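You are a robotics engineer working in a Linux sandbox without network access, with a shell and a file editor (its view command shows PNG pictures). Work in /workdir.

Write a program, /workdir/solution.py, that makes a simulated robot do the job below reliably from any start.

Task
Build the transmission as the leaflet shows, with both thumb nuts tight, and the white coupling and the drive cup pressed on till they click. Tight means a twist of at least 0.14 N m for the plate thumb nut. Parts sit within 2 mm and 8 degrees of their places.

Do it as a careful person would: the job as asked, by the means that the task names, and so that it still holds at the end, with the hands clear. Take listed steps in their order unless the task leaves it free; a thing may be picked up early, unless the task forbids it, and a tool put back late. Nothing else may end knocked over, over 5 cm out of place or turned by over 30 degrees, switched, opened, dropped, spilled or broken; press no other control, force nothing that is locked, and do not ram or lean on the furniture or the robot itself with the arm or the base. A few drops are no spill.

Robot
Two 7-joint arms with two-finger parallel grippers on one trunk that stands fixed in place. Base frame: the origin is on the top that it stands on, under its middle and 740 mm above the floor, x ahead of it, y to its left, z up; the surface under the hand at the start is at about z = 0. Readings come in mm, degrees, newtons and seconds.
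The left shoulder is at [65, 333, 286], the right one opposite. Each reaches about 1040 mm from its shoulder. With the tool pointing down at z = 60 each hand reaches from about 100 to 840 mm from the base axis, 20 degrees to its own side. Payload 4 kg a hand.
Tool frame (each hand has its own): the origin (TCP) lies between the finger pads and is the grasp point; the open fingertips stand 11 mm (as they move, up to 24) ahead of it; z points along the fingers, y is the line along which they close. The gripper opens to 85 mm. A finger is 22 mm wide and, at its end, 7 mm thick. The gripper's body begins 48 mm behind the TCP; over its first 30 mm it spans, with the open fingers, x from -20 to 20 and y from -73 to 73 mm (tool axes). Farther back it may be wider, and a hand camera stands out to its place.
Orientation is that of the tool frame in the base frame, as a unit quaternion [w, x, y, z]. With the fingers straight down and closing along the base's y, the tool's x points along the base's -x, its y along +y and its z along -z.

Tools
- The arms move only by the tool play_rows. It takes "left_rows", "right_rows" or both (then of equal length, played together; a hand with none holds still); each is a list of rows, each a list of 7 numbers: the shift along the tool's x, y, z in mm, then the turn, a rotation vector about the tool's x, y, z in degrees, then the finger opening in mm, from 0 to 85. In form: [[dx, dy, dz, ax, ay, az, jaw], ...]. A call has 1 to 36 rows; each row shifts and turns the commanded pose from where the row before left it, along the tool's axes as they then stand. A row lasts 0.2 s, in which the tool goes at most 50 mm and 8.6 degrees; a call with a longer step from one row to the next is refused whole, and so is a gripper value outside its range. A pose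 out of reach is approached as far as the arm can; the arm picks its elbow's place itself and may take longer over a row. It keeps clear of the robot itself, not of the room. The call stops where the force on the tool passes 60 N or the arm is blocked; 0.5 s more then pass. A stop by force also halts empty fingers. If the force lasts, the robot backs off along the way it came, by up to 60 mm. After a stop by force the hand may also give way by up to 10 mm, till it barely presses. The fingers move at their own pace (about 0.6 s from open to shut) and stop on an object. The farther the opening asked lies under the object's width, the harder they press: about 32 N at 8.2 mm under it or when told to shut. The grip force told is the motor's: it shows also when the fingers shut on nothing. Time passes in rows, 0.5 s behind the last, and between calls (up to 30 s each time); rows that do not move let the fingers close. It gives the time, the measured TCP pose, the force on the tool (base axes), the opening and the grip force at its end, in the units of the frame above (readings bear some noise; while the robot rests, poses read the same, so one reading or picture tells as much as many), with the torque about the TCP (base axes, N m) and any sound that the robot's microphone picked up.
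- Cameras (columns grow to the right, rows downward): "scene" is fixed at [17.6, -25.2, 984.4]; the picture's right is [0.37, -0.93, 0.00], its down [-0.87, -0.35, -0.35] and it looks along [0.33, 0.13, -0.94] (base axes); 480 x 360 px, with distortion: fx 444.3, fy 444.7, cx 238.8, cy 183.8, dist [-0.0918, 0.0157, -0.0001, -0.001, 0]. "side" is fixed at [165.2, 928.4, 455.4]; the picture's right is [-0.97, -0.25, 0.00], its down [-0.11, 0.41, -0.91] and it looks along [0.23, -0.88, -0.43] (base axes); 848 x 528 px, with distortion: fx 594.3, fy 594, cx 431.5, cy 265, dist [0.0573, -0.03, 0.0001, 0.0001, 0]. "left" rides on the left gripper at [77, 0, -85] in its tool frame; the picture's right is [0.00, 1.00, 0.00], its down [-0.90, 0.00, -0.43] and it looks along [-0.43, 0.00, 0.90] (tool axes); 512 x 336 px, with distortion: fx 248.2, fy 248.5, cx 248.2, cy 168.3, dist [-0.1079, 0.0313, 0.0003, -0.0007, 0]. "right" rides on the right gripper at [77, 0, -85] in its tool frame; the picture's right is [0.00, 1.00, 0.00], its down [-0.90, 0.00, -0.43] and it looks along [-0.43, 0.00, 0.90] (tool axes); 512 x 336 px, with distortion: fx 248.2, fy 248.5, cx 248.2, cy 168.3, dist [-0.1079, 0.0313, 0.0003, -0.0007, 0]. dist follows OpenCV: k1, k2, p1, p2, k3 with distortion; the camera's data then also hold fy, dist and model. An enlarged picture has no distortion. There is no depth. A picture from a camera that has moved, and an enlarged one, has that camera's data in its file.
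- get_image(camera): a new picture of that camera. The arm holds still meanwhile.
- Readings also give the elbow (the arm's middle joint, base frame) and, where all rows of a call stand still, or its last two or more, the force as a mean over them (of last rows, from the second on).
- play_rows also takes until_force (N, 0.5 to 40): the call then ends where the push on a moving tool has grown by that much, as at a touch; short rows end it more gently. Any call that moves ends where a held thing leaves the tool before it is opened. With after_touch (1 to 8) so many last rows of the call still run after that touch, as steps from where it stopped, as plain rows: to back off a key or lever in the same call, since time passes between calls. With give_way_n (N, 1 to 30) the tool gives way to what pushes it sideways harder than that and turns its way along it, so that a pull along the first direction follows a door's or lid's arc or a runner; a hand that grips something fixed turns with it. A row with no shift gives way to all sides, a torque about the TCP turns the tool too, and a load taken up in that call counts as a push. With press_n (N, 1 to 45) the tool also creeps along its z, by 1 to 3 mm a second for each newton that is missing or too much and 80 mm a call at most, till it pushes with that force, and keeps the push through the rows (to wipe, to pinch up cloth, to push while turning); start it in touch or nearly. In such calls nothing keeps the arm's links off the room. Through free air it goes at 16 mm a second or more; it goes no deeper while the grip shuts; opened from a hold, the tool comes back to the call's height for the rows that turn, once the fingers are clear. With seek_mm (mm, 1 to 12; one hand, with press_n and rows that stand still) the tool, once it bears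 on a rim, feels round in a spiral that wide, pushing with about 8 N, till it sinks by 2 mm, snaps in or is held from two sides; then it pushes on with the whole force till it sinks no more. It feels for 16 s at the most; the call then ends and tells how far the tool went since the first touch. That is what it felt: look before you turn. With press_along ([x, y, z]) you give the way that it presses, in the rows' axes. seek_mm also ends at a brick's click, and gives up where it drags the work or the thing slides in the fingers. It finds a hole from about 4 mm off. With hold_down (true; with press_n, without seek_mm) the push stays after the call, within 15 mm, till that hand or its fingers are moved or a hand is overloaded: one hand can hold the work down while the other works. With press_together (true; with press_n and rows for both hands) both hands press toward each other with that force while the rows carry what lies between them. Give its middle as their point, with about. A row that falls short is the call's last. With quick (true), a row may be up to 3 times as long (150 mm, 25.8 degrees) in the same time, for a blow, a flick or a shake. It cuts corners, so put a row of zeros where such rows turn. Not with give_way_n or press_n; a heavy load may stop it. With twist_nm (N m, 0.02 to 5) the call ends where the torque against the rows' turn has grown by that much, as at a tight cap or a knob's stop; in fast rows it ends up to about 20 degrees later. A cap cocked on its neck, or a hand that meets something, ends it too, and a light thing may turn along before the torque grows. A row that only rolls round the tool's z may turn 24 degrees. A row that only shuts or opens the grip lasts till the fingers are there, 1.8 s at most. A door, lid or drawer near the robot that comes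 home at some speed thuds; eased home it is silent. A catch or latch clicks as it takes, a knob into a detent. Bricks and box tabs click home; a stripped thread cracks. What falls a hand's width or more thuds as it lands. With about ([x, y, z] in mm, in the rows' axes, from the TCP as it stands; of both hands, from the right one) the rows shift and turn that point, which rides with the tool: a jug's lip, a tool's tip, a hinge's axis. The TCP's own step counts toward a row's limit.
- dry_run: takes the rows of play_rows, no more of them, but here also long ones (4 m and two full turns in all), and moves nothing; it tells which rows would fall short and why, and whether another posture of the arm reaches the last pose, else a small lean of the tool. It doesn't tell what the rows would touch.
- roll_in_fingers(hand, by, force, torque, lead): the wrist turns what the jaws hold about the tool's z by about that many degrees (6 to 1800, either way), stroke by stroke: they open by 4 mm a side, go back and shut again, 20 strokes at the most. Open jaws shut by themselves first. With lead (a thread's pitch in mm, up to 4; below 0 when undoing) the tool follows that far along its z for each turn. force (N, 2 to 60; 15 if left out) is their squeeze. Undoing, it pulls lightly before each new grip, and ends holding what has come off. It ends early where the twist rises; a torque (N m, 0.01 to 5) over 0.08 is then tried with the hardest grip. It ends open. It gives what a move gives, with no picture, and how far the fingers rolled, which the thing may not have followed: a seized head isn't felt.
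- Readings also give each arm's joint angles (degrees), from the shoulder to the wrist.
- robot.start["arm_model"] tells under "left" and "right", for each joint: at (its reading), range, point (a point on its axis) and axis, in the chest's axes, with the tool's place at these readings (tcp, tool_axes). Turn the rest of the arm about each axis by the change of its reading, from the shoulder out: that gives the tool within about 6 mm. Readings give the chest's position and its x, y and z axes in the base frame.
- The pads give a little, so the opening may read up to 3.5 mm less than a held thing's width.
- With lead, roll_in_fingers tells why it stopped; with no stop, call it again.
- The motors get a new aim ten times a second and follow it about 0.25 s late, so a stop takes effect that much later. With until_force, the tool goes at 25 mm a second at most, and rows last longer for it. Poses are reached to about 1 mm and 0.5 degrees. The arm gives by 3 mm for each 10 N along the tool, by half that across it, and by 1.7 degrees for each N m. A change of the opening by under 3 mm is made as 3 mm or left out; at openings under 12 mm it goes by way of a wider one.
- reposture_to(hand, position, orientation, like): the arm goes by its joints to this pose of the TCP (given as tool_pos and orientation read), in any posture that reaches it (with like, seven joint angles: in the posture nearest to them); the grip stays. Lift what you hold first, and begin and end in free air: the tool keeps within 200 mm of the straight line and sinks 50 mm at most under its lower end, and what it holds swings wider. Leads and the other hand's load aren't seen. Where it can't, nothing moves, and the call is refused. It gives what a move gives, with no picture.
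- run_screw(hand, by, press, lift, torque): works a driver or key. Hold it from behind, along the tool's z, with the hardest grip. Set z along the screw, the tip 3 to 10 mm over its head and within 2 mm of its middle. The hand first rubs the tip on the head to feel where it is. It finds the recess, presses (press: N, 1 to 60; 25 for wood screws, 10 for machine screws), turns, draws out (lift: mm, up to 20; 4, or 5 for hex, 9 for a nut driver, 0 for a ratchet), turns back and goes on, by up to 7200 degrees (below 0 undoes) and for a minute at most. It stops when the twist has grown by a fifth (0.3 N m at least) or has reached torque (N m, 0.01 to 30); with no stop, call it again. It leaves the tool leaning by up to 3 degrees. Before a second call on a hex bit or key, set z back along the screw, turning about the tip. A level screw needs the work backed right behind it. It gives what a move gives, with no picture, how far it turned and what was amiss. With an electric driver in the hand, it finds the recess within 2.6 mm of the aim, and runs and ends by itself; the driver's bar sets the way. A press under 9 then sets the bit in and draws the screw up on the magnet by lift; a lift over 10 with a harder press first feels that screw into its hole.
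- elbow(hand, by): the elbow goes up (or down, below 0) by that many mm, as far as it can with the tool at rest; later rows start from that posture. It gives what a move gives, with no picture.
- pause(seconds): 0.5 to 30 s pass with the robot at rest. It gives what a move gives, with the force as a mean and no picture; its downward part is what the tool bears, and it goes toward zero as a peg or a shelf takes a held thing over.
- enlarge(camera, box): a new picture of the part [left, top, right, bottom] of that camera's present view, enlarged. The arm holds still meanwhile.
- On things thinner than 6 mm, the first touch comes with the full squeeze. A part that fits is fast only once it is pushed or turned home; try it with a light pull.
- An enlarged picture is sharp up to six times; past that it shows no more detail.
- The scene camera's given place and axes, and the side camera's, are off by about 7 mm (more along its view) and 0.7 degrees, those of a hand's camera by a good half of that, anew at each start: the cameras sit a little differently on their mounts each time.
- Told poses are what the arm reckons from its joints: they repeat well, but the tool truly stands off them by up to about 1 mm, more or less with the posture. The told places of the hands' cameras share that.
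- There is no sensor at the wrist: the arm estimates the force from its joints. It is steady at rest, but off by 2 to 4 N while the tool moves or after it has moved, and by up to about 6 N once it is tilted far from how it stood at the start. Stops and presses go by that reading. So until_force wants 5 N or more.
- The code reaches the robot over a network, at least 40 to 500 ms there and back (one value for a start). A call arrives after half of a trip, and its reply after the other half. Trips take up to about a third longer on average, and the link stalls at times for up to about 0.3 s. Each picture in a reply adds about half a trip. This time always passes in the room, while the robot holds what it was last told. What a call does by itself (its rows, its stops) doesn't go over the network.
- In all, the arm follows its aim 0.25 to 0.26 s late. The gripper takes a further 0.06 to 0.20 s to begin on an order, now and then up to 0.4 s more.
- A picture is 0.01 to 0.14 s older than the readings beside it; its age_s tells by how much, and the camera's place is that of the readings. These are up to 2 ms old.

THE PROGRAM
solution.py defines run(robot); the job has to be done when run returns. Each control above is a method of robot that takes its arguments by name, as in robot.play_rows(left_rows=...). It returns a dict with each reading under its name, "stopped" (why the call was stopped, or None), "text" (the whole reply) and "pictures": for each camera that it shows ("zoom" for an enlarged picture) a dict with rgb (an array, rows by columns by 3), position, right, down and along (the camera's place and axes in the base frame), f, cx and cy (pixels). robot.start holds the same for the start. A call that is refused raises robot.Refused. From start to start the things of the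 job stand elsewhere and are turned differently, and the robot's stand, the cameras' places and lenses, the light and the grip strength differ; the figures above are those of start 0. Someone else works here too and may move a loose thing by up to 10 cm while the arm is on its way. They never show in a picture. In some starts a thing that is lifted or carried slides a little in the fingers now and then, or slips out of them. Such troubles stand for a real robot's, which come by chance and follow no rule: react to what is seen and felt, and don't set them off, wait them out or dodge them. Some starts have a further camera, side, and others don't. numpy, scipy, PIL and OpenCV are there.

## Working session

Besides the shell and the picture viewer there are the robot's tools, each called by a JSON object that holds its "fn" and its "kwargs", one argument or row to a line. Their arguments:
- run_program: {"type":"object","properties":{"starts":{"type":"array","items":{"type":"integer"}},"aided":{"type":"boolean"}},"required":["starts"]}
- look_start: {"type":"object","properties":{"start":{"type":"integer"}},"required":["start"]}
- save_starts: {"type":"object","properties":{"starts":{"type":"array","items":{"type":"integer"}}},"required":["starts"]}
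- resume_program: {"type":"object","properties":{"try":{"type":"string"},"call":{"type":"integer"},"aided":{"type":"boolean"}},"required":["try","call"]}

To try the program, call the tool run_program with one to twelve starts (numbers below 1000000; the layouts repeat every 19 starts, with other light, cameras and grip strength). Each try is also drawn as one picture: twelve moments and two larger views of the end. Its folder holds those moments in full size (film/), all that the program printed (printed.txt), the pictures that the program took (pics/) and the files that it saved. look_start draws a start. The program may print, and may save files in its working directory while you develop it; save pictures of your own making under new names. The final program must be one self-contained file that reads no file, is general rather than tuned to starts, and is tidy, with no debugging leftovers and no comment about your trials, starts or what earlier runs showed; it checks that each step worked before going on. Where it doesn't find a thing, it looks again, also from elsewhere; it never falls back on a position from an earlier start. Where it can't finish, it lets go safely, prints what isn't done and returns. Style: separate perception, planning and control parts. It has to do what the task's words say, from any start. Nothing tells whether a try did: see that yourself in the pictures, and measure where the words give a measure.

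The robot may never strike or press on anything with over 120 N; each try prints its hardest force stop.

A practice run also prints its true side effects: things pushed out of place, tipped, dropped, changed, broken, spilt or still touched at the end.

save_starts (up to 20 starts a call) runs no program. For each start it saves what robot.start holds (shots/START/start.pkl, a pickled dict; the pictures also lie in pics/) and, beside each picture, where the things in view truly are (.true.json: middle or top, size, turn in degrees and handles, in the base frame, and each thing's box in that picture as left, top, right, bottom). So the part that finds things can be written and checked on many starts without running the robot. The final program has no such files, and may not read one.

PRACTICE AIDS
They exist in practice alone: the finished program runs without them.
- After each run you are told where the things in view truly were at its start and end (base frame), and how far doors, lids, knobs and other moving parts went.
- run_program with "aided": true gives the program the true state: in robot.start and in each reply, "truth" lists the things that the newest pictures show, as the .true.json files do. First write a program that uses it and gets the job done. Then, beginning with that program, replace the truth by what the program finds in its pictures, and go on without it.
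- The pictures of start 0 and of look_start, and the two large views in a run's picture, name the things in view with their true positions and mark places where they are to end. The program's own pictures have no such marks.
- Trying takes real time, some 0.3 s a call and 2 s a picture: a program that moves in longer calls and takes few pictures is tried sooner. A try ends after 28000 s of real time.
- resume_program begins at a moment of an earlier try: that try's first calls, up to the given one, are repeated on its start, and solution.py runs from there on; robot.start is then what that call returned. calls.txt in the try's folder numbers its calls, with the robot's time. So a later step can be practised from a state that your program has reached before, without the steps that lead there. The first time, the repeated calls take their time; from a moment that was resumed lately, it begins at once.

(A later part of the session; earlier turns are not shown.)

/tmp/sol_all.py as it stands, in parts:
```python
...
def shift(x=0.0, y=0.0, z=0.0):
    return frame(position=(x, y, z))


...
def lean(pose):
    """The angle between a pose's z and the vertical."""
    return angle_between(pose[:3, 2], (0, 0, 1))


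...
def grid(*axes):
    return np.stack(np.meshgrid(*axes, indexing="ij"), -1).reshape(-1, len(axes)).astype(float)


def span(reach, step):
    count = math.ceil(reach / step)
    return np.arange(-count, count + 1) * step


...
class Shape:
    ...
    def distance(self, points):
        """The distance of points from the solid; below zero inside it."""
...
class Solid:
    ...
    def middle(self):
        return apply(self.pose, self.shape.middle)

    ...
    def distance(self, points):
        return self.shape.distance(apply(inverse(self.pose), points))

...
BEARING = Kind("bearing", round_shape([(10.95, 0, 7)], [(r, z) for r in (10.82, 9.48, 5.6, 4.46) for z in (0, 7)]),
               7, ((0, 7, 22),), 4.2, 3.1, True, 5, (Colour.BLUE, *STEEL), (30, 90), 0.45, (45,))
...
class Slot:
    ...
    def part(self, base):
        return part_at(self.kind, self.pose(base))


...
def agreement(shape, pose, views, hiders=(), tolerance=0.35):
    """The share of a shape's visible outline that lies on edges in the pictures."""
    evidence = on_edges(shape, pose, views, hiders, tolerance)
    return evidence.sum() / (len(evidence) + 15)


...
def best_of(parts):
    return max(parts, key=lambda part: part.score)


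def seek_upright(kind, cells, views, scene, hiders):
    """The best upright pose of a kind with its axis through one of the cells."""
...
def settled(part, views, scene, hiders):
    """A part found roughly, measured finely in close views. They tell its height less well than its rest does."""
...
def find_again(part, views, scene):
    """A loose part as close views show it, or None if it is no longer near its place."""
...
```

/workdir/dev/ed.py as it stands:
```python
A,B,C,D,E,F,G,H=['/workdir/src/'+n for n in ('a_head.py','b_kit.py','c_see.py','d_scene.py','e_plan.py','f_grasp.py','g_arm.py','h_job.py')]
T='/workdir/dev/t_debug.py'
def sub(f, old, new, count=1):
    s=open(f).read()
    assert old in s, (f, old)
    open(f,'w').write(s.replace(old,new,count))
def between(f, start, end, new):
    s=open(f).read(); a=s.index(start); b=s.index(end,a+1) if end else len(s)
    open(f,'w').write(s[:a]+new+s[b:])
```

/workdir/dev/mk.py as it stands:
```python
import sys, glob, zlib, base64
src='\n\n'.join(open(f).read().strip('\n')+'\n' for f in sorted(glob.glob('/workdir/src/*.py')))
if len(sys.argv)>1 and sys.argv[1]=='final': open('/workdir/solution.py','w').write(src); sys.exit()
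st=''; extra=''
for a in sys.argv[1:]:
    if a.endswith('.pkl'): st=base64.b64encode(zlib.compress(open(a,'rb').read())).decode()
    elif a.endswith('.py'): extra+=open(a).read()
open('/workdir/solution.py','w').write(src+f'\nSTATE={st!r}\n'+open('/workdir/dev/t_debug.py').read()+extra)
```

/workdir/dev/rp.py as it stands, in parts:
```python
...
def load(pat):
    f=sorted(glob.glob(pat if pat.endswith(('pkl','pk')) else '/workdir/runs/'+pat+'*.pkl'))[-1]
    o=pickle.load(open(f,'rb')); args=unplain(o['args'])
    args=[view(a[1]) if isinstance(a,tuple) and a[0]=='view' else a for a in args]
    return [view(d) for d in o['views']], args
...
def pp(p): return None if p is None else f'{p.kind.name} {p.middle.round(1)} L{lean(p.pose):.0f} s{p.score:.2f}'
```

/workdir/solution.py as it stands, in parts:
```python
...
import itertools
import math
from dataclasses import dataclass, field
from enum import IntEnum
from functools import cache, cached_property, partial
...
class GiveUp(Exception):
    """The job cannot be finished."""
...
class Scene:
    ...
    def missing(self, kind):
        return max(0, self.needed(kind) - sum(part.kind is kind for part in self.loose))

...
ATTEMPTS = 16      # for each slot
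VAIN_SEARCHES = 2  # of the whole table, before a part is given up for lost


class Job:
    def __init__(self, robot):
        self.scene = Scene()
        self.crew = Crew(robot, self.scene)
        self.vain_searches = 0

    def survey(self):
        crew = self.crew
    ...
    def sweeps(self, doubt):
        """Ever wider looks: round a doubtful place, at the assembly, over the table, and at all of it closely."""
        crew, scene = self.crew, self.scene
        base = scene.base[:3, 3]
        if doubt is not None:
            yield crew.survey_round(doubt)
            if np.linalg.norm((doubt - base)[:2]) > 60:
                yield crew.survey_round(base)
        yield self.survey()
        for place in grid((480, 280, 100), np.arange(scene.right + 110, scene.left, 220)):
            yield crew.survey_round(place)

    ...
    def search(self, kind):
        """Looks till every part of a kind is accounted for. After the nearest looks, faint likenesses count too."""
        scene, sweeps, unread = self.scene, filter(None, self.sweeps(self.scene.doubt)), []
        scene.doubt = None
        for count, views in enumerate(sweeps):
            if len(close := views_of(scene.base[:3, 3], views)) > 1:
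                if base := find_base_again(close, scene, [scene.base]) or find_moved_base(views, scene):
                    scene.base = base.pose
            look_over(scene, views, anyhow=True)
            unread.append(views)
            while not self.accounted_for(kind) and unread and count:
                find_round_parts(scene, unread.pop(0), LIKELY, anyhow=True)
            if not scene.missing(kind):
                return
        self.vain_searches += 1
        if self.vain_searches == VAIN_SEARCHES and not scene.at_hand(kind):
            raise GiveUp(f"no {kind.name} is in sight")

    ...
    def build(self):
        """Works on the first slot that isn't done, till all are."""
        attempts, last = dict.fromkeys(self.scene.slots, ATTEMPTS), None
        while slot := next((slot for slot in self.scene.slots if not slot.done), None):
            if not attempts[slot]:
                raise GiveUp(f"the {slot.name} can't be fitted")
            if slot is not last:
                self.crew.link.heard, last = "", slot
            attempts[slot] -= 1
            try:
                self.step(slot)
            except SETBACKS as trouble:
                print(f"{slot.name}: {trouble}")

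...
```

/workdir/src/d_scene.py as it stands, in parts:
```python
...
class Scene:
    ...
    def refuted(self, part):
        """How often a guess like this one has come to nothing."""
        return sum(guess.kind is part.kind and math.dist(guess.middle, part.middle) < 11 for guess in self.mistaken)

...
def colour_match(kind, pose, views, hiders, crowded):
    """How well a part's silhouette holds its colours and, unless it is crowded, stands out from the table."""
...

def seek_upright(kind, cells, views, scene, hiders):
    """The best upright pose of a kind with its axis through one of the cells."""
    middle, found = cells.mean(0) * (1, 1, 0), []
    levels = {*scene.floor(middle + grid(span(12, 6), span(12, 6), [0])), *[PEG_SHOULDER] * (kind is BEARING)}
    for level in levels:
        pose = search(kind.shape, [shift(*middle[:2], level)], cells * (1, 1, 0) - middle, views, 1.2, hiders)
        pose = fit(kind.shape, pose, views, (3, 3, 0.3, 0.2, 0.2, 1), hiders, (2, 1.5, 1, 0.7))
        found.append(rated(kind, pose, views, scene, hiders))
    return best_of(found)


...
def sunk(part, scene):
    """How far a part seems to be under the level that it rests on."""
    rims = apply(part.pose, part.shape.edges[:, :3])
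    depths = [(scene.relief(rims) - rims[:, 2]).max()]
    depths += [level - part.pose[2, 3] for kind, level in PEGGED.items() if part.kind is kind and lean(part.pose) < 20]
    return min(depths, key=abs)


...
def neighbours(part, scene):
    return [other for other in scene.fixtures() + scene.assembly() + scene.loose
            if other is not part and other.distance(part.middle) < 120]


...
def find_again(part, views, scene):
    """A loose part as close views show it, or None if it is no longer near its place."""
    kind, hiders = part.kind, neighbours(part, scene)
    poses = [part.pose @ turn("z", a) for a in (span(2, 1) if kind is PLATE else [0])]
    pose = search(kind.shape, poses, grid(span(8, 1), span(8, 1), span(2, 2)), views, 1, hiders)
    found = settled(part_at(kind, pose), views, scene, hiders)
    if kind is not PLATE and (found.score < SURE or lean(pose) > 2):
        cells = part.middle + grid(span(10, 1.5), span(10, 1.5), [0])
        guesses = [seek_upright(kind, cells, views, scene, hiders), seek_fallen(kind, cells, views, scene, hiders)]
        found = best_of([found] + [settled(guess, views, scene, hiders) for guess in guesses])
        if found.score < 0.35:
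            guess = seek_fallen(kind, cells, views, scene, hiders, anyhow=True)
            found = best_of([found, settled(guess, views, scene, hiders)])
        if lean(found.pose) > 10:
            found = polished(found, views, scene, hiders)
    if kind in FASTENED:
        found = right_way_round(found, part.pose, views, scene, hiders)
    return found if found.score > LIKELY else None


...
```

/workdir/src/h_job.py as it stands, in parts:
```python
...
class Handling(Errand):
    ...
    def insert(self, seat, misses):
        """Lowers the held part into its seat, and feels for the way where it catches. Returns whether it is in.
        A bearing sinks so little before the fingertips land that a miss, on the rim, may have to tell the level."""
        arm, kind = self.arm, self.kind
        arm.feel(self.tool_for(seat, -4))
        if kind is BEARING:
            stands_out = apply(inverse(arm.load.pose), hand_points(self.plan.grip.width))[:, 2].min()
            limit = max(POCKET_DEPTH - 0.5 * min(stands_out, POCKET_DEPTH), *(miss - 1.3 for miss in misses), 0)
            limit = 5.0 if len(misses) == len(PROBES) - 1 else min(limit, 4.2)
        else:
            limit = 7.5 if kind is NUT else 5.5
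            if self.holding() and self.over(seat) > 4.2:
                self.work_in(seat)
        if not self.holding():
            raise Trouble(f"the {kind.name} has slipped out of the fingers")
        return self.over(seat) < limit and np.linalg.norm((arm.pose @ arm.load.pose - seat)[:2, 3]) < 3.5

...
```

```bash
cd /workdir/dev; cp -r ../src /tmp/src_v7; cat > /tmp/e1.py <<'E'
from ed import *
sub(D,'''def seek_upright(kind, cells, views, scene, hiders):
    """The best upright pose of a kind with its axis through one of the cells."""''','''def seek_upright(kind, cells, views, scene, hiders, raised=0):
    """The best upright pose of a kind with its axis through one of the cells, at or over its usual levels."""''')
sub(D,'''[shift(*middle[:2], level)], cells * (1, 1, 0) - middle, views, 1.2, hiders)''','''[shift(*middle[:2], level + raised)], cells * (1, 1, 0) - middle, views, 1.2, hiders)''')
sub(D,'''    """How far a part seems to be under the level that it rests on."""''','''    """How far a part seems to be under the level that it rests on. A bearing may have dropped onto another."""''')
sub(D,'''    return min(depths, key=abs)
''','''    if part.kind is BEARING and lean(part.pose) < 10:
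        depths += [depth + BEARING.height for depth in depths]
    return min(depths, key=abs)
''')
sub(D,'''        found = best_of([found] + [settled(guess''','''        if kind is BEARING:
            guesses.append(seek_upright(kind, part.middle + grid(span(18, 1), span(18, 1), [0]), views, scene, hiders,
                                        kind.height))
        found = best_of([found] + [settled(guess''')
E
PYTHONPATH=. python3 /tmp/e1.py; cat > /tmp/t1.py <<'E'
from rp import *
for n in sys.argv[1:]:
    vs,a=load(n); t=time.time(); r=find_again(a[0],vs,a[1]); print(n,pp(a[0]),'->',pp(r),f'{time.time()-t:.1f}s',flush=True)
E
(PYTHONPATH=. python3 /tmp/t1.py 029_start132/d016 029_start132/d017 029_start132/d022 029_start132/d113 029_start132/d114 029_start132/d115 029_start132/d118 029_start132/d130 029_start132/d140 029_start132/d030 > /tmp/o1 &) ; sleep 2; PYTHONPATH=. python3 /tmp/t1.py 029_start129/d039 029_start129/d046 029_start129/d059 029_start129/d060 029_start129/d097; sleep 5; cat /tmp/o1
```

```text
Traceback (most recent call last):
  File "/tmp/t1.py", line 1, in <module>
    from rp import *
  File "/workdir/dev/rp.py", line 8, in <module>
    from sol_all import *
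  File "/tmp/sol_all.py", line 13, in <module>
    import cv2
ModuleNotFoundError: No module named 'cv2'
Traceback (most recent call last):
  File "/tmp/t1.py", line 1, in <module>
    from rp import *
  File "/workdir/dev/rp.py", line 8, in <module>
    from sol_all import *
  File "/tmp/sol_all.py", line 13, in <module>
    import cv2
ModuleNotFoundError: No module named 'cv2'
```

```bash
cd /workdir/dev; cp /tmp/t1.py t4_.py; echo $PYTHONPATH; (python3 t4_.py 029_start132/d016 029_start132/d017 029_start132/d022 029_start132/d113 029_start132/d114 029_start132/d115 029_start132/d118 029_start132/d130 029_start132/d140 029_start132/d030 > /tmp/o1 2>&1 &) ; sleep 2; python3 t4_.py 029_start129/d039 029_start129/d046 029_start129/d059 029_start129/d060 029_start129/d097; sleep 8; cat /tmp/o1
```

```text
029_start129/d039 idler gear [579.7 240.3  24.1] L0 s0.32 -> idler gear [573.3 247.8  24.1] L0 s0.24 1.7s
029_start129/d046 idler gear [207.7 221.3  27.2] L57 s0.20 -> None 2.8s
029_start129/d059 idler gear [582.1 239.6  23.9] L0 s0.20 -> None 1.0s
029_start129/d060 idler gear [588.7 241.7  17.9] L102 s0.36 -> None 1.8s
029_start129/d097 idler gear [573.7 241.6  24.6] L1 s0.26 -> idler gear [575.1 249.   24. ] L1 s0.21 1.7s
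029_start132/d016 bearing [247.4 207.1  24.8] L3 s0.47 -> None 1.7s
029_start132/d017 bearing [245.2 214.1  17.9] L0 s0.22 -> None 1.8s
029_start132/d022 bearing [248.4 206.3  17.6] L0 s0.27 -> None 1.8s
029_start132/d113 bearing [245.8 215.   15.3] L62 s0.23 -> None 1.3s
029_start132/d114 bearing [248.  218.3  18.1] L94 s0.23 -> bearing [248.7 205.5  24.4] L0 s0.31 1.4s
029_start132/d115 bearing [248.6 205.5  24.1] L2 s0.23 -> None 1.7s
029_start132/d118 bearing [246.8 218.1  17.7] L87 s0.22 -> None 1.7s
029_start132/d130 bearing [242.2 216.7  17.9] L87 s0.40 -> None 1.8s
029_start132/d140 bearing [246.2 208.1  10.6] L0 s0.20 -> None 1.9s
029_start132/d030 bearing [ 314.6 -207.5   21.1] L61 s0.22 -> None 1.8s
```

```bash
cd /workdir/dev; cat > t4_.py <<'E'
from rp import *
for n in sys.argv[1:]:
    vs,a=load(n); t=time.time(); p,sc=a[0],a[1]
    sc.loose=[q for q in sc.loose if not np.allclose(q.pose,p.pose)]+[p]
    r=find_again(p,vs,sc); print(n,pp(p),'->',pp(r),f'{time.time()-t:.1f}s', len(sc.mistaken),flush=True)
    if p.kind is BEARING:
        h=neighbours(p,sc); g=seek_upright(BEARING,p.middle+grid(span(18,1),span(18,1),[0]),vs,sc,h,7); s=settled(g,vs,sc,h)
        print('    raised',pp(g),pp(s),'refuted',sc.refuted(s),'agr',agreement(BEARING.shape,s.pose,vs,h), 'col',colour_match(BEARING,s.pose,vs,h,False), [pp(x) for x in h if isinstance(x,Part) and x.distance(s.middle)<15])
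E
(python3 t4_.py 029_start132/d016 029_start132/d017 029_start132/d022 029_start132/d113 029_start132/d114 029_start132/d115 029_start132/d118  029_start132/d140 > /tmp/o1 2>&1 &) ; sleep 2; python3 t4_.py 029_start129/d039 029_start129/d059 029_start129/d060 029_start129/d097; sleep 8; cat /tmp/o1; grep -n "def refuted" -A6 ../src/d_scene.py
```

```text
029_start129/d039 idler gear [579.7 240.3  24.1] L0 s0.32 -> idler gear [576.3 239.5  24.3] L7 s0.27 1.7s 0
029_start129/d059 idler gear [582.1 239.6  23.9] L0 s0.20 -> idler gear [588.7 241.7  17.9] L102 s0.36 1.2s 11
029_start129/d060 idler gear [588.7 241.7  17.9] L102 s0.36 -> idler gear [588.1 236.8  16.5] L108 s0.29 1.9s 11
029_start129/d097 idler gear [573.7 241.6  24.6] L1 s0.26 -> idler gear [576.5 242.6  23.6] L0 s0.27 1.8s 26
029_start132/d016 bearing [247.4 207.1  24.8] L3 s0.47 -> bearing [247.4 206.8  24.6] L2 s0.23 1.6s 0
    raised bearing [247.6 206.9  24.8] L0 s0.23 bearing [247.5 206.9  24.6] L0 s0.23 refuted 0 agr 0.7238346154222262 col 0.7663324856172691 ['bearing [245.2 214.1  17.9] L0 s0.22']
029_start132/d017 bearing [245.2 214.1  17.9] L0 s0.22 -> bearing [247.6 206.7  24.6] L0 s0.38 0.7s 1
    raised bearing [247.6 206.9  24.7] L0 s0.37 bearing [247.6 206.7  24.6] L0 s0.38 refuted 1 agr 0.7247949794342314 col 0.742250722213433 []
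029_start132/d022 bearing [248.4 206.3  17.6] L0 s0.27 -> None 1.7s 1
    raised bearing [249.2 205.9  24.7] L0 s0.17 bearing [249.2 205.9  24.6] L0 s0.17 refuted 1 agr 0.7734688720223822 col 0.7740367775850776 ['bearing [245.8 215.   15.3] L62 s0.23']
029_start132/d113 bearing [245.8 215.   15.3] L62 s0.23 -> bearing [248.  218.3  18.1] L94 s0.32 1.4s 3
    raised bearing [247.8 206.4  24.2] L0 s0.30 bearing [247.8 206.3  24.4] L0 s0.30 refuted 2 agr 0.788391377534244 col 0.7850305372221971 []
029_start132/d114 bearing [248.  218.3  18.1] L94 s0.23 -> bearing [248.7 205.4  24.4] L2 s0.29 1.4s 3
    raised bearing [248.6 205.6  24.2] L0 s0.29 bearing [248.7 205.5  24.4] L0 s0.29 refuted 2 agr 0.8066212508828067 col 0.7299472864025189 []
029_start132/d115 bearing [248.6 205.5  24.1] L2 s0.23 -> bearing [247.6 206.9  24.7] L2 s0.27 1.8s 3
    raised bearing [247.6 206.9  24.9] L0 s0.26 bearing [247.6 206.8  24.7] L0 s0.26 refuted 2 agr 0.6995264609400001 col 0.7324339986456756 []
029_start132/d118 bearing [246.8 218.1  17.7] L87 s0.22 -> bearing [249.2 205.9  24.6] L0 s0.20 1.7s 4
    raised bearing [249.2 205.9  24.9] L0 s0.20 bearing [249.2 205.9  24.6] L0 s0.20 refuted 3 agr 0.744908680045165 col 0.7754980423899882 []
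029_start132/d140 bearing [246.2 208.1  10.6] L0 s0.20 -> None 1.8s 9
    raised bearing [247.4 206.8  24.6] L0 s0.19 bearing [247.4 206.8  24.5] L0 s0.19 refuted 3 agr 0.7520798290105104 col 0.7447583869090583 []
75:    def refuted(self, part):
76-        """How often a guess like this one has come to nothing."""
77-        return sum(guess.kind is part.kind and math.dist(guess.middle, part.middle) < 11 for guess in self.mistaken)
78-
79-    def discard(self, part):
80-        """Drops a guess that has come to nothing, so that the part is sought anew."""
81-        self.loose.remove(part)
```

```bash
cd /workdir/dev; cat > e2_.py <<'E'
from ed import *
sub(A,'import math\n','import math\nimport time\n')
sub(H,'''VAIN_SEARCHES = 2  # of the whole table, before a part is given up for lost
''','''VAIN_SEARCHES = 2  # of the whole table, before a part is given up for lost
WORK_TIME = 3200   # s by the robot's clock, after which no further step is begun
THINK_TIME = 900   # s of computing, likewise
EDGE_MARGIN = 200  # by which a search keeps the hands from the table's sides, where furniture may stand
''')
sub(H,'''        self.vain_searches = 0

''','''        self.vain_searches, self.begun = 0, time.process_time()

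    def check_time(self):
        if self.crew.link.readings["t"] > WORK_TIME or time.process_time() - self.begun > THINK_TIME:
            raise GiveUp("the time is up")

''')
sub(H,'np.arange(scene.right + 110, scene.left, 220)','np.linspace(scene.right + EDGE_MARGIN, scene.left - EDGE_MARGIN, 4)')
sub(H,'''            if not scene.missing(kind):
                return
        self.vain''','''            if not scene.missing(kind):
                return
            self.check_time()
        self.vain''')
sub(H,'''            attempts[slot] -= 1
''','''            attempts[slot] -= 1
            self.check_time()
''')
E
python3 e2_.py; cd ..; python3 dev/mk.py final; python3 -m py_compile solution.py; awk 'length>120{print FILENAME": "FNR}' solution.py; grep -n "^def grid" -A4 solution.py; python3 -c "
import solution as s; print(s.grid((480,280,100), s.np.linspace(-420,390,4)))"; grep -n -i -E "pickle|open\(|DBG|start [0-9]|trial" solution.py; tail -12 solution.py
```

```text
97:def grid(*axes):
98-    return np.stack(np.meshgrid(*axes, indexing="ij"), -1).reshape(-1, len(axes)).astype(float)
99-
100-
101-def span(reach, step):
[[ 480. -420.]
 [ 480. -150.]
 [ 480.  120.]
 [ 480.  390.]
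 [ 280. -420.]
 [ 280. -150.]
 [ 280.  120.]
 [ 280.  390.]
 [ 100. -420.]
 [ 100. -150.]
 [ 100.  120.]
 [ 100.  390.]]
        left = [slot.name for slot in self.scene.slots if not slot.done]
        print("Not done: " + ", ".join(left) if left else "The transmission is built.")


def run(robot):
    job = Job(robot)
    try:
        job.explore()
        job.build()
    except (*SETBACKS, GiveUp) as reason:
        print(f"Giving up: {reason}")
    job.finish()
```

{"fn": "run_program", "kwargs": {
  "starts": [136,137,138,139]
}}

```text
start 136: the program ran to its end; ended at 1399 s after 699 calls; force stops 0; side effects: none; picture: runs/030_start136/film.png
truly, at the start (base frame, mm): transmission base middle [304.0, 122.0, 35.0], turned -86.0 degrees; sealed bearing middle [218.0, 408.0, 18.0], turned -89.0 degrees; sealed bearing middle [219.0, 352.0, 18.0], turned -89.0 degrees; sealed bearing middle [220.0, 296.0, 18.0], turned -89.0 degrees; sealed bearing middle [166.0, 407.0, 18.0], turned -89.0 degrees; sealed bearing middle [167.0, 351.0, 18.0], turned -89.0 degrees; sealed bearing middle [168.0, 295.0, 18.0], turned -89.0 degrees; small gear middle [129.0, 275.0, 35.0], turned -55.0 degrees; idler gear middle [312.0, 430.0, 31.0], turned -34.0 degrees; large gear middle [269.0, 491.0, 28.0], turned -10.0 degrees; pillar sleeve middle [395.0, 151.0, 16.0], turned 175.0 degrees; pillar sleeve middle [236.0, 234.0, 8.0], turned -178.0 degrees; upper plate middle [348.0, -101.0, 19.0], turned -90.0 degrees; plate thumb nut middle [263.0, -37.0, 14.0], turned -102.0 degrees; plate thumb nut middle [162.0, -191.0, 14.0], turned -146.0 degrees; motor coupling middle [223.0, 212.0, 8.0], turned 100.0 degrees
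truly, at the end (base frame, mm): transmission base middle [303.0, 122.0, 35.0], turned -87.0 degrees; sealed bearing middle [306.0, 93.0, 24.0], turned -74.0 degrees; sealed bearing middle [303.0, 132.0, 24.0], turned -89.0 degrees; sealed bearing middle [301.0, 161.0, 24.0], turned -89.0 degrees; sealed bearing middle [306.0, 92.0, 62.0], turned -102.0 degrees; sealed bearing middle [303.0, 132.0, 62.0], turned -165.0 degrees; sealed bearing middle [301.0, 161.0, 62.0], turned -102.0 degrees; small gear middle [301.0, 161.0, 46.0], turned -84.0 degrees; idler gear middle [303.0, 132.0, 42.0], turned -64.0 degrees; large gear middle [306.0, 93.0, 46.0], turned -85.0 degrees; pillar sleeve middle [299.0, 195.0, 39.0], turned -125.0 degrees; pillar sleeve middle [308.0, 48.0, 39.0], turned -44.0 degrees; upper plate middle [303.0, 121.0, 59.0], turned -87.0 degrees; plate thumb nut middle [299.0, 195.0, 69.0], turned 108.0 degrees; plate thumb nut middle [308.0, 48.0, 69.0], turned 80.0 degrees; motor coupling middle [301.0, 161.0, 74.0], turned 86.0 degrees
lower axle bearing: the bearing lies otherwise than it seemed
The transmission is built.

start 137: the program ran to its end; ended at 1219 s after 660 calls; force stops 0; side effects: none; picture: runs/030_start137/film.png
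truly, at the start (base frame, mm): transmission base middle [283.0, 25.0, 35.0], turned -97.0 degrees; sealed bearing middle [246.0, 325.0, 18.0], turned -90.0 degrees; sealed bearing middle [246.0, 269.0, 18.0], turned -90.0 degrees; sealed bearing middle [246.0, 213.0, 18.0], turned -90.0 degrees; sealed bearing middle [194.0, 325.0, 18.0], turned -90.0 degrees; sealed bearing middle [194.0, 269.0, 18.0], turned -90.0 degrees; sealed bearing middle [194.0, 213.0, 18.0], turned -90.0 degrees; small gear middle [155.0, 77.0, 28.0], turned -36.0 degrees; idler gear middle [195.0, 419.0, 24.0], turned -93.0 degrees; large gear middle [333.0, 237.0, 35.0], turned 96.0 degrees; pillar sleeve middle [118.0, 123.0, 16.0], turned 43.0 degrees; pillar sleeve middle [507.0, 298.0, 16.0], turned 128.0 degrees; upper plate middle [348.0, -201.0, 19.0], turned -90.0 degrees; plate thumb nut middle [225.0, -292.0, 14.0], turned -27.0 degrees; plate thumb nut middle [236.0, -230.0, 14.0], turned 178.0 degrees; motor coupling middle [380.0, -35.0, 8.0], turned -107.0 degrees
truly, at the end (base frame, mm): transmission base middle [283.0, 25.0, 35.0], turned -97.0 degrees; sealed bearing middle [288.0, 65.0, 24.0], turned -108.0 degrees; sealed bearing middle [279.0, -4.0, 24.0], turned -104.0 degrees; sealed bearing middle [284.0, 36.0, 62.0], turned -173.0 degrees; sealed bearing middle [279.0, -4.0, 62.0], turned -119.0 degrees; sealed bearing middle [288.0, 64.0, 62.0], turned -79.0 degrees; sealed bearing middle [284.0, 36.0, 24.0], turned -106.0 degrees; small gear middle [288.0, 64.0, 46.0], turned -48.0 degrees; idler gear middle [284.0, 36.0, 42.0], turned -108.0 degrees; large gear middle [279.0, -4.0, 46.0], turned 80.0 degrees; pillar sleeve middle [292.0, 99.0, 39.0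], turned 13.0 degrees; pillar sleeve middle [273.0, -48.0, 39.0], turned 97.0 degrees; upper plate middle [283.0, 25.0, 59.0], turned -97.0 degrees; plate thumb nut middle [292.0, 99.0, 69.0], turned -159.0 degrees; plate thumb nut middle [273.0, -48.0, 69.0], turned 9.0 degrees; motor coupling middle [288.0, 64.0, 74.0], turned -109.0 degrees
lower motor bearing: the bearing has slipped out of the fingers
thumb nut at the motor end: the left arm was stopped: stopped (left hand): the held thing left the tool; the commanded pose is now the measured one
thumb nut at the axle end: the thumb nut has been moved
The transmission is built.

start 138: the program ran to its end; ended at 1582 s after 778 calls; force stops 0; side effects: none; picture: runs/030_start138/film.png
truly, at the start (base frame, mm): transmission base middle [320.0, -11.0, 35.0], turned -87.0 degrees; sealed bearing middle [277.0, 277.0, 18.0], turned -87.0 degrees; sealed bearing middle [280.0, 221.0, 18.0], turned -87.0 degrees; sealed bearing middle [283.0, 165.0, 18.0], turned -87.0 degrees; sealed bearing middle [225.0, 275.0, 18.0], turned -87.0 degrees; sealed bearing middle [228.0, 219.0, 18.0], turned -87.0 degrees; sealed bearing middle [231.0, 163.0, 18.0], turned -87.0 degrees; small gear middle [138.0, 287.0, 11.0], turned -87.0 degrees; idler gear middle [403.0, 320.0, 31.0], turned 97.0 degrees; large gear middle [198.0, -86.0, 28.0], turned -44.0 degrees; pillar sleeve middle [493.0, 308.0, 16.0], turned 83.0 degrees; pillar sleeve middle [203.0, 24.0, 16.0], turned -48.0 degrees; upper plate middle [398.0, -251.0, 19.0], turned -90.0 degrees; plate thumb nut middle [434.0, 33.0, 7.0], turned 152.0 degrees; plate thumb nut middle [241.0, -309.0, 14.0], turned 70.0 degrees; motor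 coupling middle [99.0, -261.0, 8.0], turned -21.0 degrees
truly, at the end (base frame, mm): transmission base middle [320.0, -11.0, 35.0], turned -87.0 degrees; sealed bearing middle [320.0, 0.0, 24.0], turned -102.0 degrees; sealed bearing middle [318.0, 27.0, 62.0], turned -103.0 degrees; sealed bearing middle [320.0, 0.0, 62.0], turned -102.0 degrees; sealed bearing middle [318.0, 27.0, 24.0], turned -103.0 degrees; sealed bearing middle [322.0, -40.0, 24.0], turned -118.0 degrees; sealed bearing middle [322.0, -41.0, 62.0], turned -120.0 degrees; small gear middle [318.0, 27.0, 46.0], turned -133.0 degrees; idler gear middle [320.0, 0.0, 42.0], turned 53.0 degrees; large gear middle [322.0, -40.0, 46.0], turned -30.0 degrees; pillar sleeve middle [316.0, 62.0, 39.0], turned 54.0 degrees; pillar sleeve middle [323.0, -85.0, 39.0], turned -19.0 degrees; upper plate middle [320.0, -12.0, 59.0], turned -87.0 degrees; plate thumb nut middle [316.0, 62.0, 69.0], turned 6.0 degrees; plate thumb nut middle [324.0, -85.0, 69.0], turned -83.0 degrees; motor coupling middle [318.0, 27.0, 74.0], turned -1.0 degrees
small gear: the small gear is no longer where it was
The transmission is built.

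start 139: the program ran to its end; ended at 1507 s after 726 calls; force stops 0; side effects: none; picture: runs/030_start139/film.png
truly, at the start (base frame, mm): transmission base middle [316.0, 43.0, 35.0], turned -82.0 degrees; sealed bearing middle [296.0, 325.0, 18.0], turned -90.0 degrees; sealed bearing middle [296.0, 269.0, 18.0], turned -90.0 degrees; sealed bearing middle [296.0, 213.0, 18.0], turned -90.0 degrees; sealed bearing middle [244.0, 325.0, 18.0], turned -90.0 degrees; sealed bearing middle [244.0, 269.0, 18.0], turned -90.0 degrees; sealed bearing middle [244.0, 213.0, 18.0], turned -90.0 degrees; small gear middle [98.0, 213.0, 28.0], turned -15.0 degrees; idler gear middle [521.0, 329.0, 24.0], turned 58.0 degrees; large gear middle [189.0, 2.0, 28.0], turned -19.0 degrees; pillar sleeve middle [383.0, 345.0, 23.0], turned 16.0 degrees; pillar sleeve middle [227.0, 99.0, 16.0], turned -179.0 degrees; upper plate middle [398.0, -201.0, 19.0], turned -90.0 degrees; plate thumb nut middle [520.0, -203.0, 7.0], turned 70.0 degrees; plate thumb nut middle [135.0, -74.0, 7.0], turned -59.0 degrees; motor coupling middle [415.0, -34.0, 8.0], turned -179.0 degrees
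truly, at the end (base frame, mm): transmission base middle [315.0, 43.0, 35.0], turned -82.0 degrees; sealed bearing middle [319.0, 15.0, 62.0], turned -106.0 degrees; sealed bearing middle [309.0, 82.0, 24.0], turned -104.0 degrees; sealed bearing middle [310.0, 82.0, 62.0], turned -97.0 degrees; sealed bearing middle [314.0, 54.0, 24.0], turned -91.0 degrees; sealed bearing middle [319.0, 15.0, 24.0], turned -105.0 degrees; sealed bearing middle [314.0, 55.0, 62.0], turned -59.0 degrees; small gear middle [310.0, 82.0, 46.0], turned -43.0 degrees; idler gear middle [314.0, 55.0, 42.0], turned 13.0 degrees; large gear middle [319.0, 15.0, 46.0], turned -1.0 degrees; pillar sleeve middle [326.0, -30.0, 39.0], turned -29.0 degrees; pillar sleeve middle [304.0, 116.0, 39.0], turned -162.0 degrees; upper plate middle [315.0, 44.0, 59.0], turned -82.0 degrees; plate thumb nut middle [326.0, -30.0, 69.0], turned -69.0 degrees; plate thumb nut middle [305.0, 117.0, 69.0], turned -172.0 degrees; motor coupling middle [310.0, 82.0, 74.0], turned 180.0 degrees
The transmission is built.
```

```bash
cd /workdir; cmp solution.py runs/030_start136/solution.py && echo "same as the version that ran"; ls runs | tail -6; for s in 136 137 138 139; do tail -1 runs/030_start$s/printed.txt; done; python3 - <<'E'
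import cv2,numpy as np
ims=[cv2.imread(f'/workdir/runs/030_start{s}/film.png')[600:,:640] for s in (136,137,138,139)]
cv2.imwrite('/tmp/ends.png',np.vstack([np.hstack(ims[:2]),np.hstack(ims[2:])]))
E
grep -i -c "snap" runs/030_start13*/calls.txt; head -5 runs/030_start136/calls.txt
```

```text
same as the version that ran
029_start134
029_start135
030_start136
030_start137
030_start138
030_start139
The transmission is built.
The transmission is built.
The transmission is built.
The transmission is built.
runs/030_start136/calls.txt:0
runs/030_start137/calls.txt:0
runs/030_start138/calls.txt:0
runs/030_start139/calls.txt:0
1 1.0 s play_rows
2 2.4 s play_rows
3 9.9 s reposture_to
4 18.1 s reposture_to
5 19.0 s play_rows
```

View /tmp/ends.png

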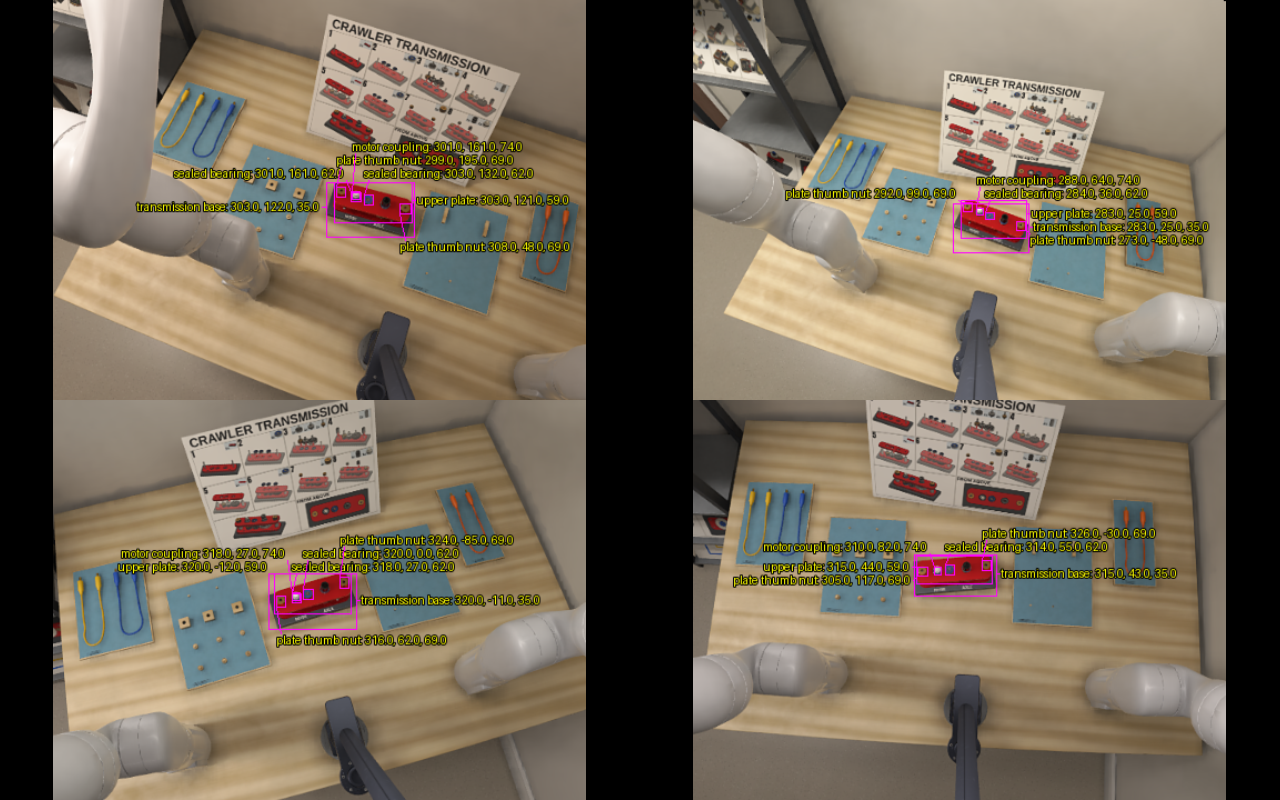

